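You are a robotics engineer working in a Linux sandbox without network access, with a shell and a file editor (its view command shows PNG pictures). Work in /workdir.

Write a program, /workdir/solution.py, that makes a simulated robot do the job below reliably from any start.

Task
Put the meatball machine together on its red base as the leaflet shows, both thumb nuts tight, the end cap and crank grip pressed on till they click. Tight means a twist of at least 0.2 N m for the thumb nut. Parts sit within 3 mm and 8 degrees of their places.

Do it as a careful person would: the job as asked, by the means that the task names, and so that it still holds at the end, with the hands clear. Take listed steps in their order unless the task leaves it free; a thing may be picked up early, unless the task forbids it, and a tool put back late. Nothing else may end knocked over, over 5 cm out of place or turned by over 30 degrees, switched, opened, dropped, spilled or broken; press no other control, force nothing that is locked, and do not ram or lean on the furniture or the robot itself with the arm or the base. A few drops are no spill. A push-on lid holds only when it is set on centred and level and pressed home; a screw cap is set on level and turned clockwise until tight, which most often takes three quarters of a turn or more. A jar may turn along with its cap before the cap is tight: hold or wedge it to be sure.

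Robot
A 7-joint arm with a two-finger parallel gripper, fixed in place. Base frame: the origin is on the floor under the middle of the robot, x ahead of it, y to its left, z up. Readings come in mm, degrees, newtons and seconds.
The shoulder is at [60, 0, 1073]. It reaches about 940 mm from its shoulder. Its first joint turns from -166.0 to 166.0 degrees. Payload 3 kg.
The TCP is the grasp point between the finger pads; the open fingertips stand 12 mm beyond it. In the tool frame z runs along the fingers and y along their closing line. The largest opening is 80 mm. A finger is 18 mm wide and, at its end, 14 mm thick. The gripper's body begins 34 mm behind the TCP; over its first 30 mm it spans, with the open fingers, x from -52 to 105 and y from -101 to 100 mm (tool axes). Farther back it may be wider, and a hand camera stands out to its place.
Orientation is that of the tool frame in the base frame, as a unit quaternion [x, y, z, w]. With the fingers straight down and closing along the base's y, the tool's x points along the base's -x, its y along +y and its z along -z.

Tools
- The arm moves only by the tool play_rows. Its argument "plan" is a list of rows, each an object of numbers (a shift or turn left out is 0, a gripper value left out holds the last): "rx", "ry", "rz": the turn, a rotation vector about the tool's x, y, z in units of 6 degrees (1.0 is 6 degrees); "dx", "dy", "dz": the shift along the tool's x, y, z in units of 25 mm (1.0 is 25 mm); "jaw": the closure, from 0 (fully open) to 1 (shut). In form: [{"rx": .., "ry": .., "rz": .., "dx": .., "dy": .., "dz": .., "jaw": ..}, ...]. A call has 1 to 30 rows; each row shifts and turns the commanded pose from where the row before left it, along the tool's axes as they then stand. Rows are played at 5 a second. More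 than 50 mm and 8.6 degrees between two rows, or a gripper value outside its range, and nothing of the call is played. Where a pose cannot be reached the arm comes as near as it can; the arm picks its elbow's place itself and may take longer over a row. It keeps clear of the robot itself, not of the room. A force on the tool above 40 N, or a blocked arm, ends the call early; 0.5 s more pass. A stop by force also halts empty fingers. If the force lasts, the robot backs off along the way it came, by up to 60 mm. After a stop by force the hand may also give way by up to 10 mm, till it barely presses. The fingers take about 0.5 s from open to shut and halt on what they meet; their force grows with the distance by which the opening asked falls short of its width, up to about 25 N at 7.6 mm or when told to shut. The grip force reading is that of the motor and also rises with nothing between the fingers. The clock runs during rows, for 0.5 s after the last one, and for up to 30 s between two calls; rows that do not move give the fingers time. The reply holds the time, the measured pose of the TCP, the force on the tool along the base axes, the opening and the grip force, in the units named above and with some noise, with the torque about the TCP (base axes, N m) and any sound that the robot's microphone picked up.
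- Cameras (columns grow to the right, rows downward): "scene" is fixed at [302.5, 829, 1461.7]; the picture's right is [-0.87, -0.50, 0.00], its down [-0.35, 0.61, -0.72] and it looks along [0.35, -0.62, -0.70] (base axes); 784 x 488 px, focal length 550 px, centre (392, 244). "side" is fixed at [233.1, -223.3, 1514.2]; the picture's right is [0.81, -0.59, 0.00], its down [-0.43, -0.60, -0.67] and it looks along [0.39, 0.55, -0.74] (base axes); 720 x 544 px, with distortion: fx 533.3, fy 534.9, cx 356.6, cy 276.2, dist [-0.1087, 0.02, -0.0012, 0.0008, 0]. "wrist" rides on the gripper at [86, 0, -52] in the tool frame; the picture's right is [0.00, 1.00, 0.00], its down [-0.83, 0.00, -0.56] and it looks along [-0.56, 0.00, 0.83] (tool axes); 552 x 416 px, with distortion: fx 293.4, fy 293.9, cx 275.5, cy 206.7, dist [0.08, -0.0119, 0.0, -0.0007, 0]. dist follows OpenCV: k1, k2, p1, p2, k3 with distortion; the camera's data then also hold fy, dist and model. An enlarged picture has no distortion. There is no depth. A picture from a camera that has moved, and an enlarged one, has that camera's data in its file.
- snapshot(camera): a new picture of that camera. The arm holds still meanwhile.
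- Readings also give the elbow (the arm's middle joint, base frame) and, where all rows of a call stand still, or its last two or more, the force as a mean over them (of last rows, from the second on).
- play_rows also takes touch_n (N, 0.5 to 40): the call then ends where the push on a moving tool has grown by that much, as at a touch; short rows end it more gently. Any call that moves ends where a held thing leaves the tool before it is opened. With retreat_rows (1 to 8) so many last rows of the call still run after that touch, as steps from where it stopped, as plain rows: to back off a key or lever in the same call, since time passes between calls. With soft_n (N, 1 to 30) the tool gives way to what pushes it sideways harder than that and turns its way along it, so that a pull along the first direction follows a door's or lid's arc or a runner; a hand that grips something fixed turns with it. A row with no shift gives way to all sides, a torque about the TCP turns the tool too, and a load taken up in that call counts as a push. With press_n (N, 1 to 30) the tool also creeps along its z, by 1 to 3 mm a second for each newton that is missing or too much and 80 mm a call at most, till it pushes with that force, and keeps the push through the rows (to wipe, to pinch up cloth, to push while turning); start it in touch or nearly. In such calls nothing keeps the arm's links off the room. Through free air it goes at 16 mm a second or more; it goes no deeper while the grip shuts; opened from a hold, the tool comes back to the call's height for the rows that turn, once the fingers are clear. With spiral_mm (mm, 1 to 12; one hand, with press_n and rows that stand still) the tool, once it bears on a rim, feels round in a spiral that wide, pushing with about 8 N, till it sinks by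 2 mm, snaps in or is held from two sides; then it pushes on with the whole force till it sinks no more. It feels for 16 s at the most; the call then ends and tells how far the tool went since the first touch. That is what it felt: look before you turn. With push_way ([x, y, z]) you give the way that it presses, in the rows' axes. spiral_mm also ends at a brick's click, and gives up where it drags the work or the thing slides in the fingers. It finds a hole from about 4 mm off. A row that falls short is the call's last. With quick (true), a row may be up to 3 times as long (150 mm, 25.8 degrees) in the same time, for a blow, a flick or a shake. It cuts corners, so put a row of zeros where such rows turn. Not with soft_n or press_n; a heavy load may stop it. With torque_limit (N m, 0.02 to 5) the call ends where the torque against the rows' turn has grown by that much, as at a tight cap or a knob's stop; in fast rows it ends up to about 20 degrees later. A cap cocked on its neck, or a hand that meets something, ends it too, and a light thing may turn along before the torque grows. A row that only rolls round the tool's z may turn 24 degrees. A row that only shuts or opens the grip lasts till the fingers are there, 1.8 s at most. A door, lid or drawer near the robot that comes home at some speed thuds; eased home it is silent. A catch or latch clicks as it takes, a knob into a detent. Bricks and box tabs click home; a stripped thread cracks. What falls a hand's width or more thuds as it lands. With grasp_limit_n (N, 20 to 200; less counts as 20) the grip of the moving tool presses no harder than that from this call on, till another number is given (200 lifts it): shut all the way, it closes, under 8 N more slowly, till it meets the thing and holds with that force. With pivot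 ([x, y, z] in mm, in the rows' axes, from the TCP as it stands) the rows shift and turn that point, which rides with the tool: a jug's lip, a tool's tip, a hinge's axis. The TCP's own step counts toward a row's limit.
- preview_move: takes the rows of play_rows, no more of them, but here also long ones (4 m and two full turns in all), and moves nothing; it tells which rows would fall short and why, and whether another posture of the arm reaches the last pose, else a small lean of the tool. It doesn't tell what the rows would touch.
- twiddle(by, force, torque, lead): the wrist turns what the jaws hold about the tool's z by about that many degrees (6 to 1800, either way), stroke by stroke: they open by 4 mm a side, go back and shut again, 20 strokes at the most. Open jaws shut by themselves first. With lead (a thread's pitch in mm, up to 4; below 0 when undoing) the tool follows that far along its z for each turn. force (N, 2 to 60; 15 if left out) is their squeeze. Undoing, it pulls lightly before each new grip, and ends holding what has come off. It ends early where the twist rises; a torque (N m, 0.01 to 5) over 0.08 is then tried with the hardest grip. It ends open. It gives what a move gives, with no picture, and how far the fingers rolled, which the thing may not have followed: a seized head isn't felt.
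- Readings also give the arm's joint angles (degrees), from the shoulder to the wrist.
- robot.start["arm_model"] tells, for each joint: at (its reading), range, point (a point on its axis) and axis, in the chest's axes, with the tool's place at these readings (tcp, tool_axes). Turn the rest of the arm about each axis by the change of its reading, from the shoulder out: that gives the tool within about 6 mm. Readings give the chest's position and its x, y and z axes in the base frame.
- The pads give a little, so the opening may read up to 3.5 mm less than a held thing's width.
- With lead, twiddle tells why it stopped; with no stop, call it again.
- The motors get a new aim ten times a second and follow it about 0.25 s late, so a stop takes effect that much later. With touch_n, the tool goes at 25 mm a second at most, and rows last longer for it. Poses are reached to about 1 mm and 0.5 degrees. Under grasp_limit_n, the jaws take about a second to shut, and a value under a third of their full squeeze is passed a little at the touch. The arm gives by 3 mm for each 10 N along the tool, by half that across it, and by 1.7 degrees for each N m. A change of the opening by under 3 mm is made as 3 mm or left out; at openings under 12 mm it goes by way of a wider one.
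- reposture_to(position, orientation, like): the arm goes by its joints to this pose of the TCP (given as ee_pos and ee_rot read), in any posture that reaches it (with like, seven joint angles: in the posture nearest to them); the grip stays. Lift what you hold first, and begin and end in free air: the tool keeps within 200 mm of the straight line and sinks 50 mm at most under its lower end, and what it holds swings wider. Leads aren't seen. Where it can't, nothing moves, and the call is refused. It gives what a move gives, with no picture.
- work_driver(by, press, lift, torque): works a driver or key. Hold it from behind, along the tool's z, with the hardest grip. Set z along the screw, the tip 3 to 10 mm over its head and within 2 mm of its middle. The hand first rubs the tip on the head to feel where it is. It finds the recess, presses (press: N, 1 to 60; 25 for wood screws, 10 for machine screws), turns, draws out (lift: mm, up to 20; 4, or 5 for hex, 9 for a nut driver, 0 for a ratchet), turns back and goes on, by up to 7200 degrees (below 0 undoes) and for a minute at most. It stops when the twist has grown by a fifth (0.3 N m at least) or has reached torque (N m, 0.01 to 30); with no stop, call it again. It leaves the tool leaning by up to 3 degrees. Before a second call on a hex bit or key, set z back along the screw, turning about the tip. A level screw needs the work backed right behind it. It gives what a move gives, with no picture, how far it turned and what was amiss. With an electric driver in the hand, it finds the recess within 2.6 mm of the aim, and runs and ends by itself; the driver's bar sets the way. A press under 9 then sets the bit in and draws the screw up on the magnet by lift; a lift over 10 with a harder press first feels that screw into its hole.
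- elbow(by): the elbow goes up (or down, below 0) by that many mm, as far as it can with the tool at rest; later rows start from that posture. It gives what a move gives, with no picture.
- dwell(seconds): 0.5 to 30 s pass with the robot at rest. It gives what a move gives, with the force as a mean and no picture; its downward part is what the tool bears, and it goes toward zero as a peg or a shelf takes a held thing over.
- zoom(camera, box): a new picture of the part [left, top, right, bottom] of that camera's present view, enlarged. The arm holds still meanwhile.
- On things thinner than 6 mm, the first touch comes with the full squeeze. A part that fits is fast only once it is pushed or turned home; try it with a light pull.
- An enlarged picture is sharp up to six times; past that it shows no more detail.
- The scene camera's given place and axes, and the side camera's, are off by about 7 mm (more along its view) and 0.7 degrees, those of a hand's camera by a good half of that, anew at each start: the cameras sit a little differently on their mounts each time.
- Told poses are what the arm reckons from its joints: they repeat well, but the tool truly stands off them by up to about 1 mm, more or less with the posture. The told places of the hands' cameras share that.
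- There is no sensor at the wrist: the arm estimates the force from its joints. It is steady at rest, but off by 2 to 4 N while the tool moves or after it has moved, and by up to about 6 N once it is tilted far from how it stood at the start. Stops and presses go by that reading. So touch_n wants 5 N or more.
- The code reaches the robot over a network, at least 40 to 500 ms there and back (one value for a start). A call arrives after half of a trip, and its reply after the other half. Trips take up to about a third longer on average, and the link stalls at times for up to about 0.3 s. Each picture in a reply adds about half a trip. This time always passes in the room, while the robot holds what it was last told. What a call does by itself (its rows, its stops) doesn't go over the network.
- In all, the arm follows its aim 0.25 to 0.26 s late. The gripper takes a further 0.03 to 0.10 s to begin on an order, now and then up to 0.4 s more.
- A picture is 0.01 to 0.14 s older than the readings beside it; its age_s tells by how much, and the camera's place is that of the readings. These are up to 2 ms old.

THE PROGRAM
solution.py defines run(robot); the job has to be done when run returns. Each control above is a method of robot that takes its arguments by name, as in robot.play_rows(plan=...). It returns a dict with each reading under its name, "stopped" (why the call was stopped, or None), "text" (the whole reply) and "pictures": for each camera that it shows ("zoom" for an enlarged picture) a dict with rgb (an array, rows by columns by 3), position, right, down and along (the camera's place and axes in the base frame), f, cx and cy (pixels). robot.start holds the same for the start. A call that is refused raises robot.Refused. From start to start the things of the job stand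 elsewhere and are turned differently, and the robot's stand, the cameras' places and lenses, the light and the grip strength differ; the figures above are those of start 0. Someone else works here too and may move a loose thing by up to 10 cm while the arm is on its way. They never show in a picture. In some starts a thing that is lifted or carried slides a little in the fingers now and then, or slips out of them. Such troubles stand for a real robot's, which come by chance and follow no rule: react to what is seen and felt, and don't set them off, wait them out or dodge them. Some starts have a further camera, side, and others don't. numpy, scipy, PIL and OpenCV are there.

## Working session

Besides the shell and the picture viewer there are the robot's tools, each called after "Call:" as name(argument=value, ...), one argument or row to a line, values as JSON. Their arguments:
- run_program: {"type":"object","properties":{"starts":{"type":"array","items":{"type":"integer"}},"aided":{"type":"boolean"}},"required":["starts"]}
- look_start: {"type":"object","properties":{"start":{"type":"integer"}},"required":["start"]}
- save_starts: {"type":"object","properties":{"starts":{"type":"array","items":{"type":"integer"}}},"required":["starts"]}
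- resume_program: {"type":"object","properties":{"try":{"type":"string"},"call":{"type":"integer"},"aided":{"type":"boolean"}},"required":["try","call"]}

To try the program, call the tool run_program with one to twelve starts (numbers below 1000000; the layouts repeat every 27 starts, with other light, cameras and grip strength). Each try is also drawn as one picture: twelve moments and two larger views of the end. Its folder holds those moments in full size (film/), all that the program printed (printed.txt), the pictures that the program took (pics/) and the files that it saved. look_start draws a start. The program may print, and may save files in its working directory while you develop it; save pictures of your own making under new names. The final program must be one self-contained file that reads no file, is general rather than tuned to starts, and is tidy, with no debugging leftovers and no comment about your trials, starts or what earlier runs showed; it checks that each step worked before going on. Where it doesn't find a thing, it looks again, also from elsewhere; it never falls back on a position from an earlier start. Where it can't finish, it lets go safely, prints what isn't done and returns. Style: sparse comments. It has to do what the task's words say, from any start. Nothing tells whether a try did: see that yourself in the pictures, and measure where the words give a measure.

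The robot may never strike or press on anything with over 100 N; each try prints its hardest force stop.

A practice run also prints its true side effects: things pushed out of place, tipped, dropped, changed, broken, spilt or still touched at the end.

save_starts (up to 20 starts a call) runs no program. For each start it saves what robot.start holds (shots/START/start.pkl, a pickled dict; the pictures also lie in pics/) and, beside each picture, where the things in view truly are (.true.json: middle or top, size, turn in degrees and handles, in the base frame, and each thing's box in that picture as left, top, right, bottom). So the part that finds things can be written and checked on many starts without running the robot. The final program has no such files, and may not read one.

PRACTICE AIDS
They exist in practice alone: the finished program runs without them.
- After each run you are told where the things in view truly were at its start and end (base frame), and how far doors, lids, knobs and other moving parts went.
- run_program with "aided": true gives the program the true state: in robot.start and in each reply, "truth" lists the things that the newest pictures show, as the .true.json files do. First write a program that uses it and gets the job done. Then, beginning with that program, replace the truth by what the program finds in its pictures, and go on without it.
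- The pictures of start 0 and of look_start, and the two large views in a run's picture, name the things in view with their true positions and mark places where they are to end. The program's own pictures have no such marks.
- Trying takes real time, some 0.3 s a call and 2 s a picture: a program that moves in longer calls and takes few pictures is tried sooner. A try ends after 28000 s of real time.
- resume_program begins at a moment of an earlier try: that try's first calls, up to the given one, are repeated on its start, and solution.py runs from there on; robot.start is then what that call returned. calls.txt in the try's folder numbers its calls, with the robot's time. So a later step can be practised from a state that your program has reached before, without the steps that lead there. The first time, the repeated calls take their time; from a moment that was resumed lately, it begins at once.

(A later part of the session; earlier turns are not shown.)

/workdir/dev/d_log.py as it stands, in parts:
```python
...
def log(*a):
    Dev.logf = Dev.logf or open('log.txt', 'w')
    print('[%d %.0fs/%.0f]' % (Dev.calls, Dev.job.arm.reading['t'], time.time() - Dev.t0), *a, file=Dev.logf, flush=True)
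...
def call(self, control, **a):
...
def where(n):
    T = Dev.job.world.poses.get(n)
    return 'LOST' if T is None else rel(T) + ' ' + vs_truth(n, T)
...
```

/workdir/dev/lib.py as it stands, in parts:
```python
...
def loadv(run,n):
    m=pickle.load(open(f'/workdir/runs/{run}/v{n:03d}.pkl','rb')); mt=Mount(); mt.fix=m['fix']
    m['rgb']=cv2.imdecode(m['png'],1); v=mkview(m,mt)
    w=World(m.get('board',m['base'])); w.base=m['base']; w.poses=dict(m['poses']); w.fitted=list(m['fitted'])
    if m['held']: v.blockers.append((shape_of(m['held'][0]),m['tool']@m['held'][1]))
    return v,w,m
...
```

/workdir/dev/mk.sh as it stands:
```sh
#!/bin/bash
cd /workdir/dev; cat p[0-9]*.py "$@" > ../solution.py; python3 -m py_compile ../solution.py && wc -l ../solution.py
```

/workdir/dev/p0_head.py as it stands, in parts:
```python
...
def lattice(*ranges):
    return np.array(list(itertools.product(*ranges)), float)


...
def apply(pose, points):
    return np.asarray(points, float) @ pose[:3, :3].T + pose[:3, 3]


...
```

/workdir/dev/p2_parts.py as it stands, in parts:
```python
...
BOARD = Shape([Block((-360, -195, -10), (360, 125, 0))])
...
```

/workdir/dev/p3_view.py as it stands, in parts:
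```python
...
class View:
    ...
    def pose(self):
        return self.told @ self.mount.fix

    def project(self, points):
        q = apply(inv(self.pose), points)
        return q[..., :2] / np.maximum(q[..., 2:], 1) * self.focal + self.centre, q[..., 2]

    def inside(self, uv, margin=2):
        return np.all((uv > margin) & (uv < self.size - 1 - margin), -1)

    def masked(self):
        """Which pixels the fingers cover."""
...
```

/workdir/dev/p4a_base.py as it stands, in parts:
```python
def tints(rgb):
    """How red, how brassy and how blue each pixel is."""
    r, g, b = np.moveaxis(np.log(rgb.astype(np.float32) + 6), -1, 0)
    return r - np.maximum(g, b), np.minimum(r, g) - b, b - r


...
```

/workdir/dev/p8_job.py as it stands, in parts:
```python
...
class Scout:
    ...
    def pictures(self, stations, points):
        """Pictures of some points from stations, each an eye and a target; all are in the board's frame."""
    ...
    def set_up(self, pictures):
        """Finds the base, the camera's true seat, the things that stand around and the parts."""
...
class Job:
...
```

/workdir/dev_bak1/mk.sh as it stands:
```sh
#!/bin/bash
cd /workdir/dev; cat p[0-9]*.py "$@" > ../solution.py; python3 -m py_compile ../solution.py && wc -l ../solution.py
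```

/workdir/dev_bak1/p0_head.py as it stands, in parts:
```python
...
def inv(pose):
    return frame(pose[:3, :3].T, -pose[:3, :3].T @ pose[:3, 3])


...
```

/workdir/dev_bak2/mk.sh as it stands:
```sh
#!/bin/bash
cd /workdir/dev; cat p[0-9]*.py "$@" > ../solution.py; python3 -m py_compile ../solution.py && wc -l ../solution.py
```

View /tmp/m.png

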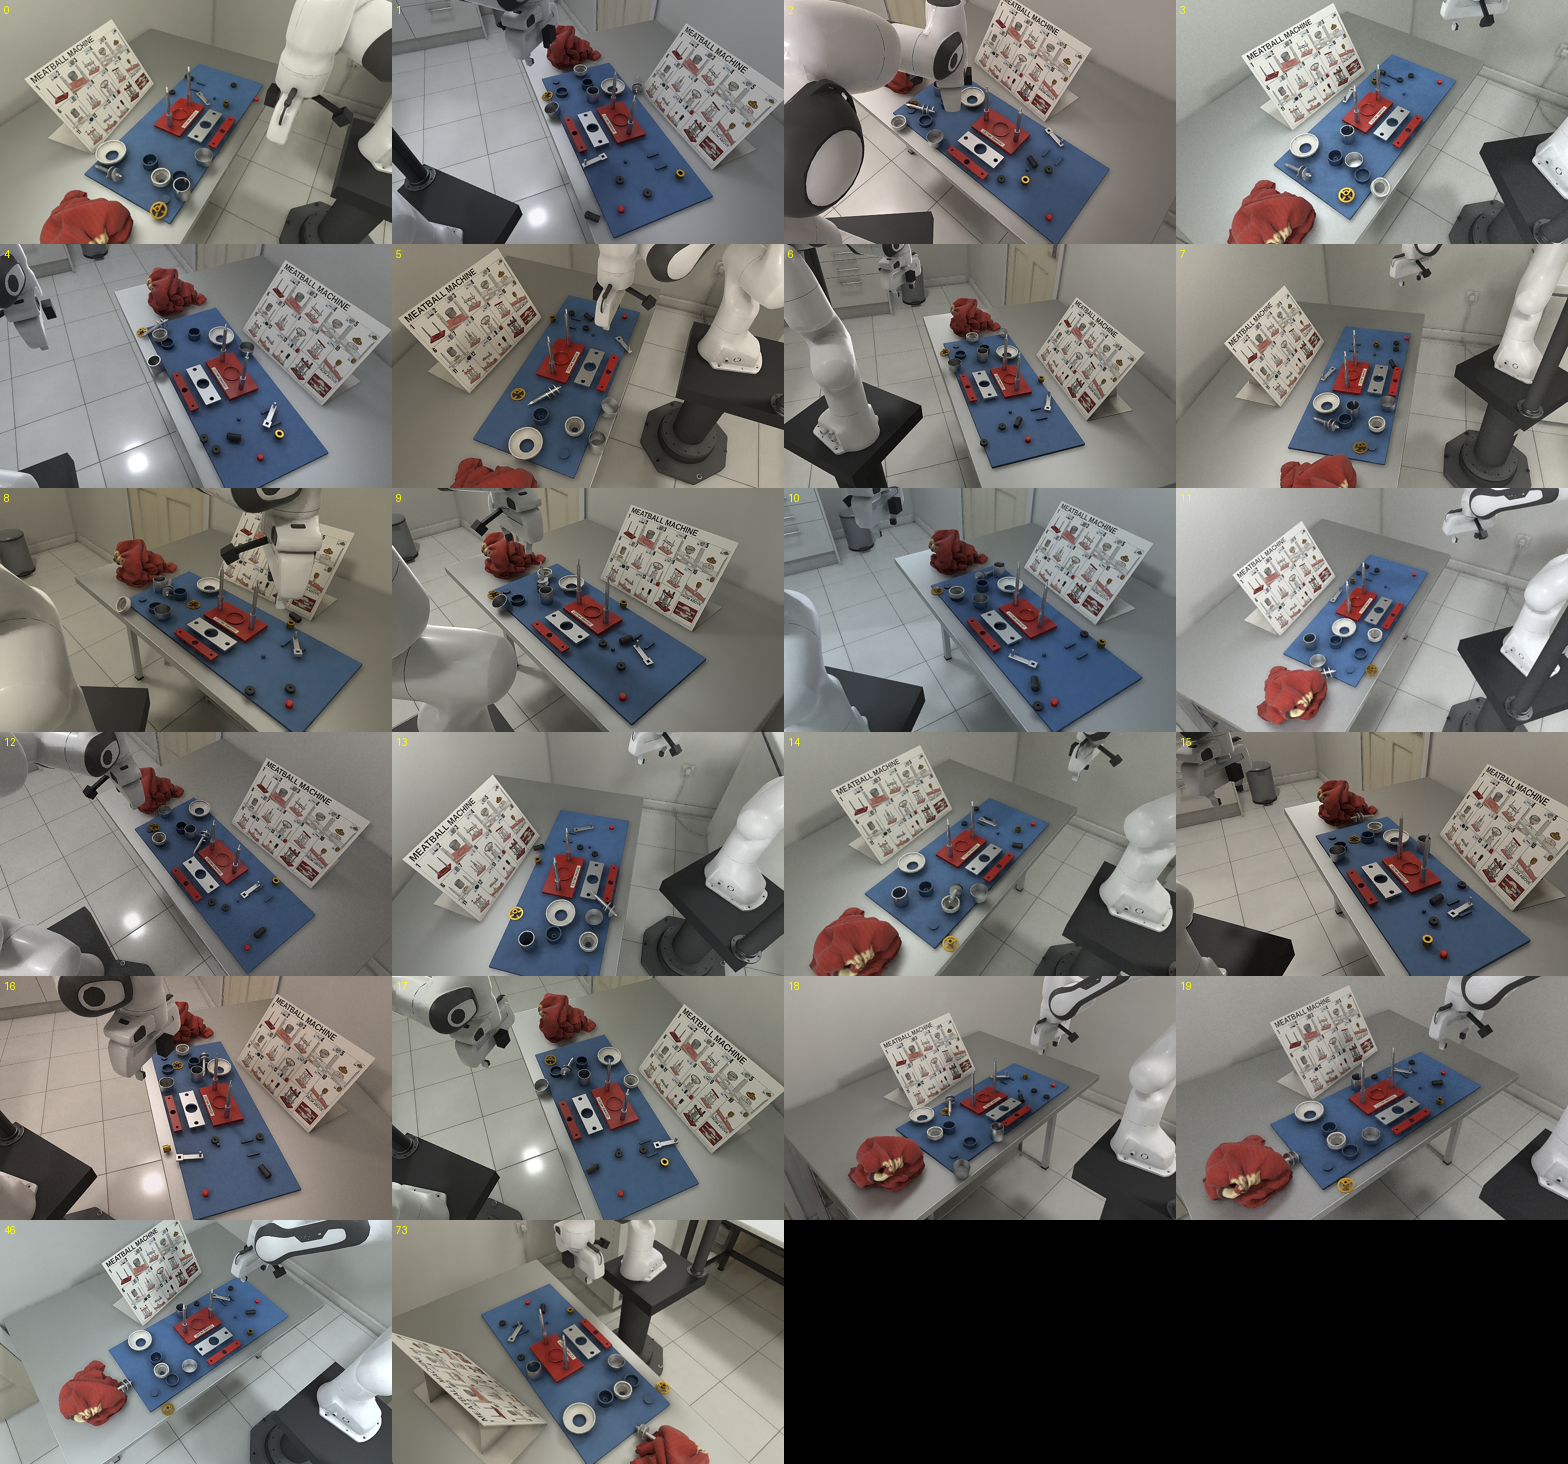

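```bash
cd /workdir/dev; cat p4a_base.py; sed -n 1,200p p5_kin.py
```

```text
def tints(rgb):
    """How red, how brassy and how blue each pixel is."""
    r, g, b = np.moveaxis(np.log(rgb.astype(np.float32) + 6), -1, 0)
    return r - np.maximum(g, b), np.minimum(r, g) - b, b - r


def find_base(views):
    """A rough pose of the red base, from where the pictures show it and the blue board around it."""
    cell = 5
    x, y = np.meshgrid(np.arange(-700, 1300, cell), np.arange(-1200, 1200, cell))
    grid = np.dstack([x, y, np.full(x.shape, BOARD_HEIGHT + 8)])
    red, blue = np.zeros((2, *x.shape), np.float32)
    for view in views:
        uv, depth = view.project(grid)
        redness, _, blueness = tints(cv2.remap(view.rgb, uv.astype(np.float32), None, cv2.INTER_LINEAR))
        seen = view.inside(uv) & (depth > 50)
        red += seen * (redness > 0.5)
        blue += seen * (blueness > 0.33)
    red, blue = np.sqrt(red), np.sqrt(blue)
    patch = np.dstack(np.meshgrid(*[np.arange(-430, 431, cell)] * 2, [0]))
    best = (0, None)
    for yaw in range(0, 360, 3):
        pose = turn(EZ, yaw)
        p = apply(inv(pose), patch)
        plinth, board = (np.all(((p > s.lo) & (p < s.hi))[..., :2], -1).astype(np.float32) for s in (BASE, BOARD))
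        score = (np.maximum(cv2.filter2D(red - blue, -1, plinth / plinth.sum()), 0)
                 * cv2.filter2D(blue, -1, board / board.sum()) * (grid @ pose[:3, 1] > 0))
        at = np.unravel_index(score.argmax(), score.shape)
        if score[at] > best[0]:
            best = score[at], shift(x[at], y[at], BOARD_HEIGHT) @ pose
    return best[1] if best[0] > 0.2 else None


# ---------------------------------------------------------------- the arm's geometry

class Kinematics:
    REST = np.array([0.0, 10, 0, 110, 0, 65, -45])

    def __init__(self, start):
        model = start['arm_model']
        chest = frame(np.array(start['chest axes']).T, start['chest position'])
        self.zero = np.array(model['at'], float)
        self.low, self.high = np.array(model['range'], float).T
        self.points = apply(chest, model['point'])
        self.axes = unit(model['axis']) @ chest[:3, :3].T
        self.tool = chest @ frame(Rotation.from_matrix(np.array(model['tool_axes']).T).as_matrix(), model['tcp'])
        self.shoulder = self.points[0]
        self.refused = []  # postures that the robot wouldn't take
        cross = np.array([np.cross(np.eye(3), a) for a in self.axes])
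        self.twist = np.zeros((2, 7, 4, 4))
        for k, rot in enumerate((cross, cross @ cross)):
            self.twist[k, :, :3, :3] = rot
            self.twist[k, :, :3, 3] = -np.einsum('nij,nj->ni', rot, self.points)

    def links(self, q):
        """How far each link is moved from where it stood at the start."""
        a = np.radians(q - self.zero)[:, None, None]
        moves = np.eye(4) + np.sin(a) * self.twist[0] + (1 - np.cos(a)) * self.twist[1]
        for i in range(1, 7):
            moves[i] = moves[i - 1] @ moves[i]
        return moves

    def forward(self, q):
        return self.links(q)[6] @ self.tool

    def joints(self, moves):
        return (np.einsum('nij,nj->ni', moves[:, :3, :3], self.points) + moves[:, :3, 3],
                np.einsum('nij,nj->ni', moves[:, :3, :3], self.axes))

    def solve(self, goal, seed, relax=0.0, margin=4, rounds=40):
        """Joint angles for a tool pose, or None. With relax the spare freedom goes toward an easy posture."""
        low, high = self.low + margin, self.high - margin
        q = np.clip(seed, low, high)
        for i in range(rounds):
            moves = self.links(q)
            pose = moves[6] @ self.tool
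            miss = np.r_[goal[:3, 3] - pose[:3, 3], 300 * cv2.Rodrigues(goal[:3, :3] @ pose[:3, :3].T)[0].ravel()]
            size = np.linalg.norm(miss)
            if size < 0.3 and (not relax or i > 12):
                return q
            points, axes = self.joints(moves)
            jac = np.r_[np.cross(axes, pose[:3, 3] - points).T, 300 * axes.T] * (np.pi / 180)
            miss *= min(1, 150 / max(size, 1e-9))
            drift = np.zeros(7)
            if relax and i < 12:
                drift = relax * (self.REST - q) * (0, 0, 1, 0, 0.3, 0, 0)
                drift += 3 * relax * (np.maximum(low + 15 - q, 0) - np.maximum(q - high + 15, 0))
            damping = (0.002 + size * 0.004) * np.eye(6)
            for _ in range(2):
                step = drift + jac.T @ np.linalg.solve(jac @ jac.T + damping, miss - jac @ drift)
                stuck = ((q <= low) & (step < 0)) | ((q >= high) & (step > 0))
                if not stuck.any():
                    break
                jac, drift = jac * ~stuck, drift * ~stuck
            q = np.clip(q + step, low, high)
        return None

    def may_reach(self, goal):
        wrist = goal[:3, 3] - 207 * goal[:3, 2] - self.shoulder
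        along = wrist @ goal[:3, 2]
        return math.hypot(along, math.sqrt(wrist @ wrist - along ** 2) - 88) < 716

    def postures(self, goal):
        """Elbow-up postures that reach a tool pose, the easiest first."""
        if not self.may_reach(goal):
            return []
        wrist, found = goal[:3, 3] - 207 * goal[:3, 2] - self.shoulder, []
        for roll in (0, 110, -110):
            seed = self.REST.copy()
            seed[0], seed[4] = math.degrees(math.atan2(wrist[1], wrist[0])), roll
            pose = self.forward(seed)
            spare = heading(inv(pose) @ swing(goal[:3, 2], pose[:3, 2]) @ goal)
            seed[6] += wrap(spare * np.sign(self.axes[6] @ self.tool[:3, 2]))
            q = self.solve(goal, seed, relax=0.6)
            if q is not None and abs(q[2]) < 75 and not any(np.abs(q - p).max() < 25 for p in found):
                found.append(q)
                if self.strain(q) < 1:
                    break
        return sorted(found, key=self.strain)

    def swivels(self, goal, q):
        """Other postures for the same tool pose, with the elbow ever farther to either side."""
        ends = {1: q, -1: q}
        for _, side in itertools.product(range(5), ends):
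            if ends[side] is not None:
                ends[side] = self.solve(goal, ends[side] + (0, 0, 22 * side, 0, 0, 0, 0))
                if ends[side] is not None:
                    yield ends[side]

    def strain(self, q):
        near = np.maximum(0, 1 - np.minimum(q - self.low, self.high - q) / 25)
        stretched = max(0, 1 - (q[3] - 25) / 25)
        refused = sum(np.abs(q - other)[:5].max() < 20 for other in self.refused)
        return (q[2] / 60) ** 2 + (q[4] / 120) ** 2 + 3 * (np.sum(near ** 2) + stretched ** 2) + 5 * refused
```

```bash
cd /workdir; python3 - <<'E'
from PIL import Image, ImageDraw
S=[(4,(280,30,460,180)),(8,(210,70,390,220)),(10,(260,60,440,210)),(17,(260,10,440,160)),(14,(40,320,250,488)),(19,(40,280,260,460)),(11,(140,330,340,488)),(15,(250,70,430,220))]
m=Image.new('RGB',(1440,600))
for i,(s,b) in enumerate(S):
    im=Image.open(f'shots/{s}/pics/000_scene.png').convert('RGB').crop(b).resize((360,300),Image.BICUBIC); ImageDraw.Draw(im).text((4,4),str(s),fill=(255,255,0))
    m.paste(im,(i%4*360,i//4*300))
m.save('/tmp/m.png')
E
```

```text
(no output)
```

View /tmp/m.png

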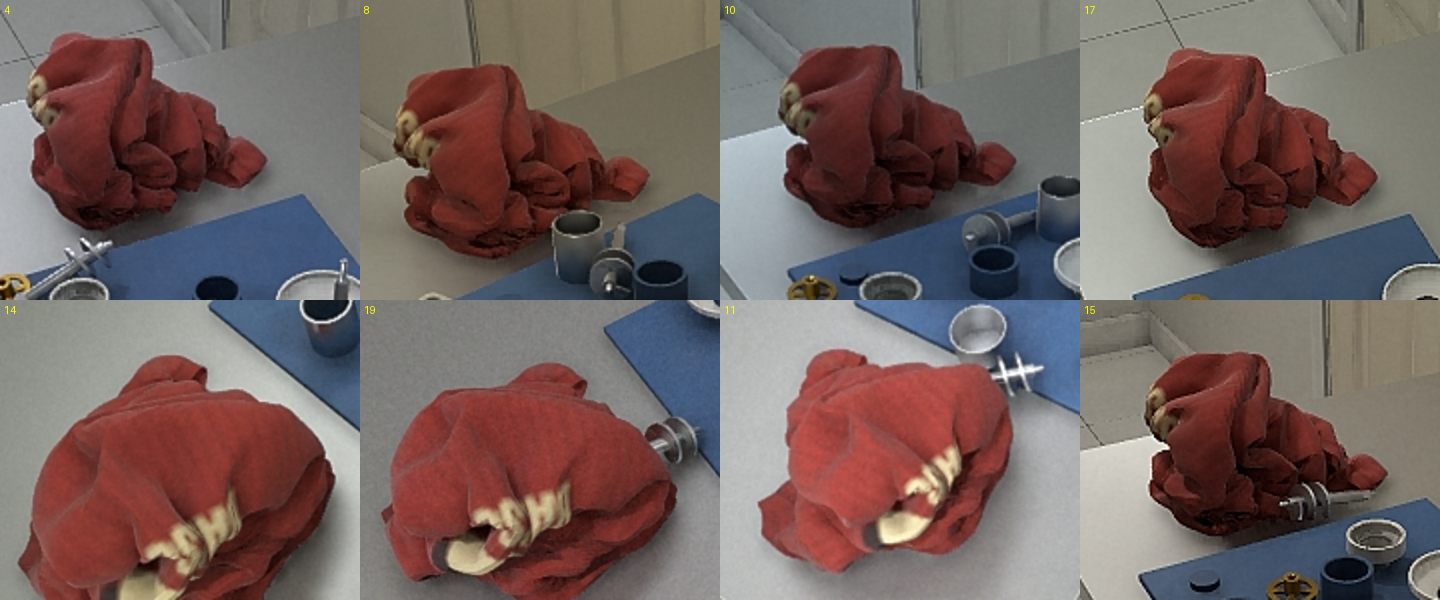

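```bash
cd /workdir/dev; cat > d_cloth.py <<'E'

def _run(self):
    sc = self.scout
    global seek
    seek = lambda *a: None
    Scout.search = lambda *a: None
    sc.set_up(self.pictures)
    world = self.world
    x, y, _ = apply(inv(world.board), world.cloth).mean(0)
    log('cloth', x, y)
    side = -np.sign(x)
    stations = [((x + side * dx, y + dy, z), (x, y, 50)) for dx, dy, z in ((40, -60, 500), (300, 120, 300), (330, 0, 260), (230, -230, 260), (0, -330, 260), (-120, -300, 330))]
    sc.pictures(stations, lattice((x - 170, x + 170), (y - 170, y + 170), (0, 150)))
    self.arm.call('dwell', seconds=0.5)
Job.run = _run
E
./mk.sh d_log.py d_cloth.py
```

```text
2539 ../solution.py
```

Call:
run_program(
  starts=[19,15],
  aided=true,
)

```text
start 19: the program ran to its end; ended at 74 s after 83 calls; force stops 0; side effects: none; picture: runs/032_start19/film.png
truly, at the start (base frame, mm): catch cup middle [480.0, 360.0, 767.0], turned -90.0 degrees; carrier plate middle [518.0, 210.0, 766.0], turned -90.0 degrees; nozzle middle [531.0, 453.0, 766.0], turned -136.0 degrees; die plate middle [404.0, 512.0, 749.0], turned 6.0 degrees; barrel middle [718.0, 229.0, 776.0], turned 4.0 degrees; feed spindle middle [563.0, 616.0, 773.0], turned 43.0 degrees; hopper middle [695.0, 449.0, 765.0], turned -95.0 degrees; bridge bar middle [452.0, 210.0, 766.0], turned -90.0 degrees; bearing bush middle [462.0, 60.0, 762.0], turned 23.0 degrees; crank middle [687.0, 28.0, 767.0], turned -145.0 degrees; thumb nut middle [704.0, -45.0, 757.0], turned -105.0 degrees; thumb nut middle [724.0, 141.0, 757.0], turned -101.0 degrees; end cap middle [571.0, -90.0, 758.0], turned 161.0 degrees; crank grip middle [540.0, -20.0, 761.0], turned -25.0 degrees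; machine base middle [625.0, 210.0, 844.0], turned -90.0 degrees; blue work board middle [590.0, 210.0, 760.0], turned -90.0 degrees
truly, at the end (base frame, mm): catch cup middle [480.0, 360.0, 767.0], turned -90.0 degrees; carrier plate middle [518.0, 210.0, 766.0], turned -90.0 degrees; nozzle middle [531.0, 453.0, 766.0], turned -136.0 degrees; die plate middle [404.0, 512.0, 749.0], turned 6.0 degrees; barrel middle [718.0, 229.0, 776.0], turned 4.0 degrees; feed spindle middle [563.0, 616.0, 773.0], turned 43.0 degrees; hopper middle [695.0, 449.0, 765.0], turned -95.0 degrees; bridge bar middle [452.0, 210.0, 766.0], turned -90.0 degrees; bearing bush middle [462.0, 60.0, 762.0], turned 23.0 degrees; crank middle [687.0, 28.0, 767.0], turned -145.0 degrees; thumb nut middle [704.0, -45.0, 757.0], turned -105.0 degrees; thumb nut middle [724.0, 141.0, 757.0], turned -101.0 degrees; end cap middle [571.0, -90.0, 758.0], turned 161.0 degrees; crank grip middle [540.0, -20.0, 761.0], turned -25.0 degrees; red t-shirt middle [592.0, 703.0, 782.0], its own corners (two of the hem, then the upper outer ends) [[600.0, 608.0, 743.0], [573.0, 713.0, 742.0], [722.0, 622.0, 752.0], [532.0, 633.0, 741.0]], the middle of its top edge [625.0, 813.0, 745.0], 12% lying open
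fitted 0 robot 74 s, real 110 s

start 15: the program ran to its end; ended at 72 s after 85 calls; force stops 0; side effects: none; picture: runs/032_start15/film.png
truly, at the start (base frame, mm): catch cup middle [146.0, 562.0, 767.0], turned -166.0 degrees; carrier plate middle [324.0, 479.0, 766.0], turned -45.0 degrees; nozzle middle [221.0, 757.0, 766.0], turned 37.0 degrees; die plate middle [162.0, 682.0, 759.0], turned 105.0 degrees; barrel middle [419.0, 690.0, 776.0], turned -125.0 degrees; feed spindle middle [139.0, 855.0, 755.0], turned -32.0 degrees; hopper middle [315.0, 711.0, 765.0], turned -45.0 degrees; bridge bar middle [277.0, 433.0, 766.0], turned -45.0 degrees; bearing bush middle [495.0, 296.0, 762.0], turned -100.0 degrees; crank middle [566.0, 436.0, 767.0], turned 52.0 degrees; thumb nut middle [501.0, 368.0, 757.0], turned 6.0 degrees; thumb nut middle [561.0, 536.0, 757.0], turned -142.0 degrees; end cap middle [538.0, 275.0, 758.0], turned -92.0 degrees; crank grip middle [497.0, 449.0, 761.0], turned -29.0 degrees
truly, at the end (base frame, mm): catch cup middle [146.0, 562.0, 767.0], turned -166.0 degrees; carrier plate middle [324.0, 479.0, 766.0], turned -45.0 degrees; nozzle middle [221.0, 757.0, 766.0], turned 37.0 degrees; die plate middle [162.0, 682.0, 759.0], turned 105.0 degrees; barrel middle [419.0, 690.0, 776.0], turned -125.0 degrees; feed spindle middle [139.0, 855.0, 755.0], turned -32.0 degrees; hopper middle [315.0, 711.0, 765.0], turned -45.0 degrees; bridge bar middle [277.0, 433.0, 766.0], turned -45.0 degrees; bearing bush middle [495.0, 296.0, 762.0], turned -100.0 degrees; crank middle [566.0, 436.0, 767.0], turned 52.0 degrees; thumb nut middle [501.0, 368.0, 757.0], turned 6.0 degrees; thumb nut middle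 [561.0, 536.0, 757.0], turned -142.0 degrees; end cap middle [538.0, 275.0, 758.0], turned -92.0 degrees; crank grip middle [497.0, 449.0, 761.0], turned -29.0 degrees; red t-shirt middle [29.0, 880.0, 784.0], its own corners (two of the hem, then the upper outer ends) [[102.0, 820.0, 742.0], [8.0, 874.0, 742.0], [176.0, 915.0, 752.0], [35.0, 789.0, 741.0]], the middle of its top edge [-27.0, 981.0, 745.0], 12% lying open
fitted 0 robot 72 s, real 113 s
```

```bash
cd /workdir/dev; cp final_v1.txt /tmp/; ./mk.sh; grep -a "picture\|cloth" ../runs/032_start19/log.txt | tail -9; grep -a "picture\|cloth" ../runs/032_start15/log.txt | tail -9; cat > /tmp/a5.py <<'E'
exec(open('/workdir/dev/lib.py').read())
from PIL import Image
ims=[]
for run in ('032_start19','032_start15'):
    N=len(glob.glob(f'/workdir/runs/{run}/v*.pkl'))
    for n in range(11,17):
        if n>N: ims.append(np.zeros((300,400,3),np.uint8)); continue
        v,w,m=loadv(run,n); im=v.rgb.copy(); r,b,_=tints(im)
        print(n,apply(inv(w.board),v.pose[:3,3]).round(),v.size,v.focal)
        im[(r>0.45)]=im[(r>0.45)]//2+np.array([0,100,0],np.uint8); k=(b>0.3)&(r<=0.45); im[k]=im[k]//2+np.array([0,0,120],np.uint8)
        ims.append(cv2.resize(im,(400,300)))
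Image.fromarray(np.vstack([np.hstack(ims[i:i+3]) for i in range(0,len(ims),3)])).save('/tmp/m.png')
E
python3 /tmp/a5.py
```

```text
2390 ../solution.py
[46 40s/62]     picture v009 f 661
[52 44s/68]     picture v010 f 699
[52 44s/71] cloth -467.65714285714284 -16.587755102040816
[57 52s/81]     picture v011 f 690
[62 55s/85]     picture v012 f 721
[67 58s/89]     picture v013 f 593
[72 61s/94]     picture v014 f 736
[77 64s/99]     picture v015 f 569
[82 73s/109]     picture v016 f 683
[47 37s/61]     picture v009 f 767
[53 40s/66]     picture v010 f 738
[53 40s/70] cloth -492.5237410071943 -3.8158273381294907
[58 46s/78]     picture v011 f 743
[63 54s/87]     picture v012 f 687
[68 56s/91]     picture v013 f 626
[73 59s/96]     picture v014 f 763
[78 62s/101]     picture v015 f 597
[84 71s/112]     picture v016 f 711
11 [-427.  -76.  495.] [859 781] [690.5 690.5]
12 [-170.  103.  297.] [1032  682] [721.4 721.4]
13 [-141.  -17.  257.] [1033  585] [592.7 592.7]
14 [-239. -243.  257.] [1014  781] [735.75 735.75]
15 [-467. -343.  256.] [1032  540] [569. 569.]
16 [-586. -314.  326.] [780 782] [682.65 682.65]
11 [-453.  -63.  503.] [842 779] [743. 743.]
12 [-190.  116.  302.] [830 781] [686.7 686.7]
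13 [-161.   -5.  262.] [1034  618] [625.5 625.5]
14 [-263. -236.  263.] [1034  769] [762.85 762.85]
15 [-495. -336.  262.] [1034  574] [597.3 597.3]
16 [-614. -304.  333.] [823 780] [711.1 711.1]
```

View /tmp/m.png

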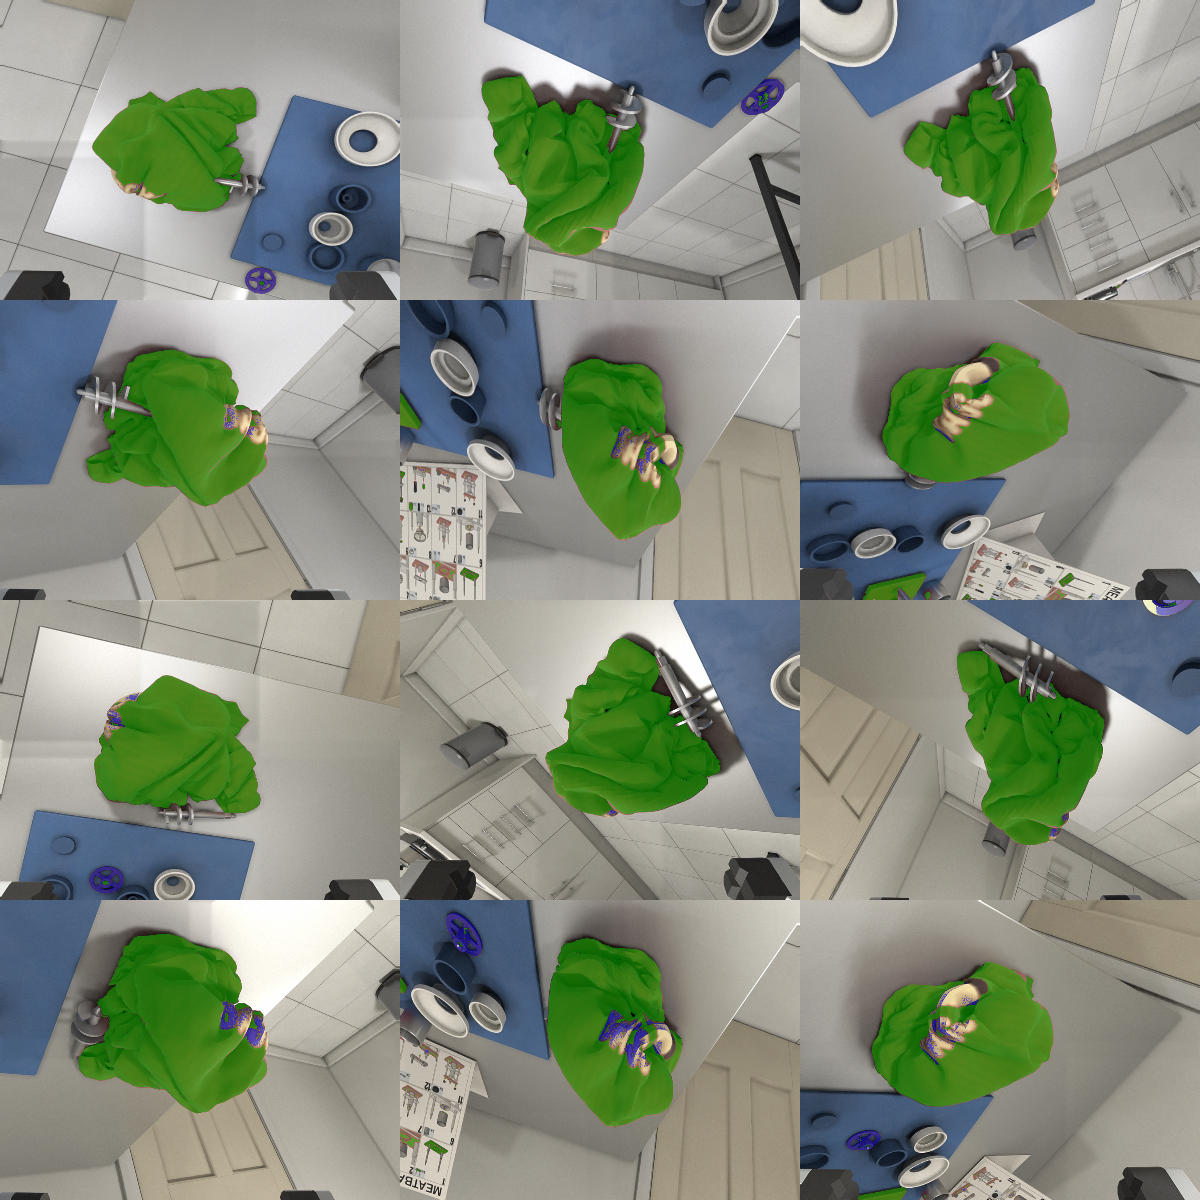

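```bash
cd /workdir/dev; sed -n 1,30p p0_head.py; cat > /tmp/a6.py <<'E'
exec(open('/workdir/dev/lib.py').read())
from PIL import Image
from scipy import ndimage
def cloth_points(base, views, least):
    grid = np.stack(np.meshgrid(np.arange(-760, 760, 8), np.arange(-260, 400, 8), np.arange(-6, 220, 8), indexing='ij'), -1)
    votes, against = np.zeros((2, *grid.shape[:3]), int)
    for view in views:
        red = cv2.morphologyEx((tints(view.rgb)[0] > 0.45).astype(np.uint8), cv2.MORPH_CLOSE, np.ones((25, 25), np.uint8))
        red = np.maximum(2 * view.masked(), ndimage.binary_fill_holes(red))
        uv, depth = view.project(apply(base, grid))
        seen = view.inside(uv) & (depth > 50)
        value = red[tuple(np.where(seen, uv[..., k], 0).astype(int) for k in (1, 0))]
        votes += seen & (value == 1)
        against += seen & (value == 0)
    beside = np.any(np.abs(grid[..., :2] - BOARD.middle[:2]) > (BOARD.hi - BOARD.middle)[:2] - 20, -1)
    solid = ndimage.binary_opening((votes >= least) & (against == 0) & beside, np.ones((3, 3, 1)))
    return apply(base, grid[solid & ~ndimage.binary_erosion(solid, border_value=1)])
ims=[]
for run in ('032_start19','032_start15'):
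    V={n:loadv(run,n)[0] for n in range(1,17)}; w=loadv(run,16)[1]
    wide=[V[n] for n in range(1,7)]
    for views,least in ((wide,2),(wide+[V[n] for n in (11,13,15)],3),(wide+[V[n] for n in (11,12,14,15)],4),(wide+[V[n] for n in (11,12,13,14,15,16)],4)):
        t=time.time(); c=apply(inv(w.board),cloth_points(w.board,views,least)); print(len(c),c.min(0),c.max(0),np.median(c[c[:,2]<20],0),time.time()-t)
        H=np.zeros((50,50))
        for p in c:
            i,j=int(round((p[0]+720)/8)),int(round((p[1]+220)/8))
            if 0<=i<50 and 0<=j<50: H[j,i]=max(H[j,i],p[2]+20)
        im=cv2.resize(cv2.applyColorMap(np.clip(H*1.2,0,255).astype(np.uint8),cv2.COLORMAP_JET)[::-1,:,::-1],(400,400),interpolation=0).copy()
        for j in range(2,50,4):
            for i in range(2,50,4):
                if H[j,i]: cv2.putText(im,'%d'%(H[j,i]-20),(i*8-8,400-j*8),0,.35,(0,0,0),1)
        ims.append(im)
Image.fromarray(np.vstack([np.hstack(ims[i:i+4]) for i in range(0,len(ims),4)])).save('/tmp/m.png')
E
python3 /tmp/a6.py
```

```text
"""Puts the meatball machine together. Lengths are in mm, angles in degrees, poses are 4x4 matrices."""
import collections
import contextlib
import copy
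import functools
import itertools
import math

import cv2
import numpy as np
from numpy.linalg import inv
from scipy.spatial.transform import Rotation

EX, EY, EZ = np.eye(3)


def unit(v):
    v = np.asarray(v, float)
    return v / np.maximum(np.linalg.norm(v, axis=-1, keepdims=True), 1e-12)


def lattice(*ranges):
    return np.array(list(itertools.product(*ranges)), float)


def frame(rot=None, at=(0, 0, 0)):
    pose = np.eye(4)
    if rot is not None:
        pose[:3, :3] = rot
    pose[:3, 3] = at
1173 [-512. -124.   -6.] [192. 300. 170.] [-440.  -12.   10.] 0.35077881813049316
1448 [-600. -124.   -6.] [192. 300. 130.] [-456.   -4.   10.] 0.47908496856689453
1243 [-600. -124.   -6.] [-400.  108.  130.] [-472.  -12.   10.] 0.5285739898681641
1249 [-600. -124.   -6.] [-400.  108.  130.] [-472.  -12.   10.] 0.625190019607544
1126 [-560. -124.   -6.] [248. 220. 170.] [-456.   16.   10.] 0.3268399238586426
1425 [-600. -124.   -6.] [248. 220. 130.] [-480.   -4.   10.] 0.4611949920654297
1247 [-600. -124.   -6.] [-400.  108.  130.] [-480.   -4.    2.] 0.5153024196624756
1236 [-600. -124.   -6.] [-400.  108.  130.] [-480.   -4.    6.] 0.6030898094177246
```

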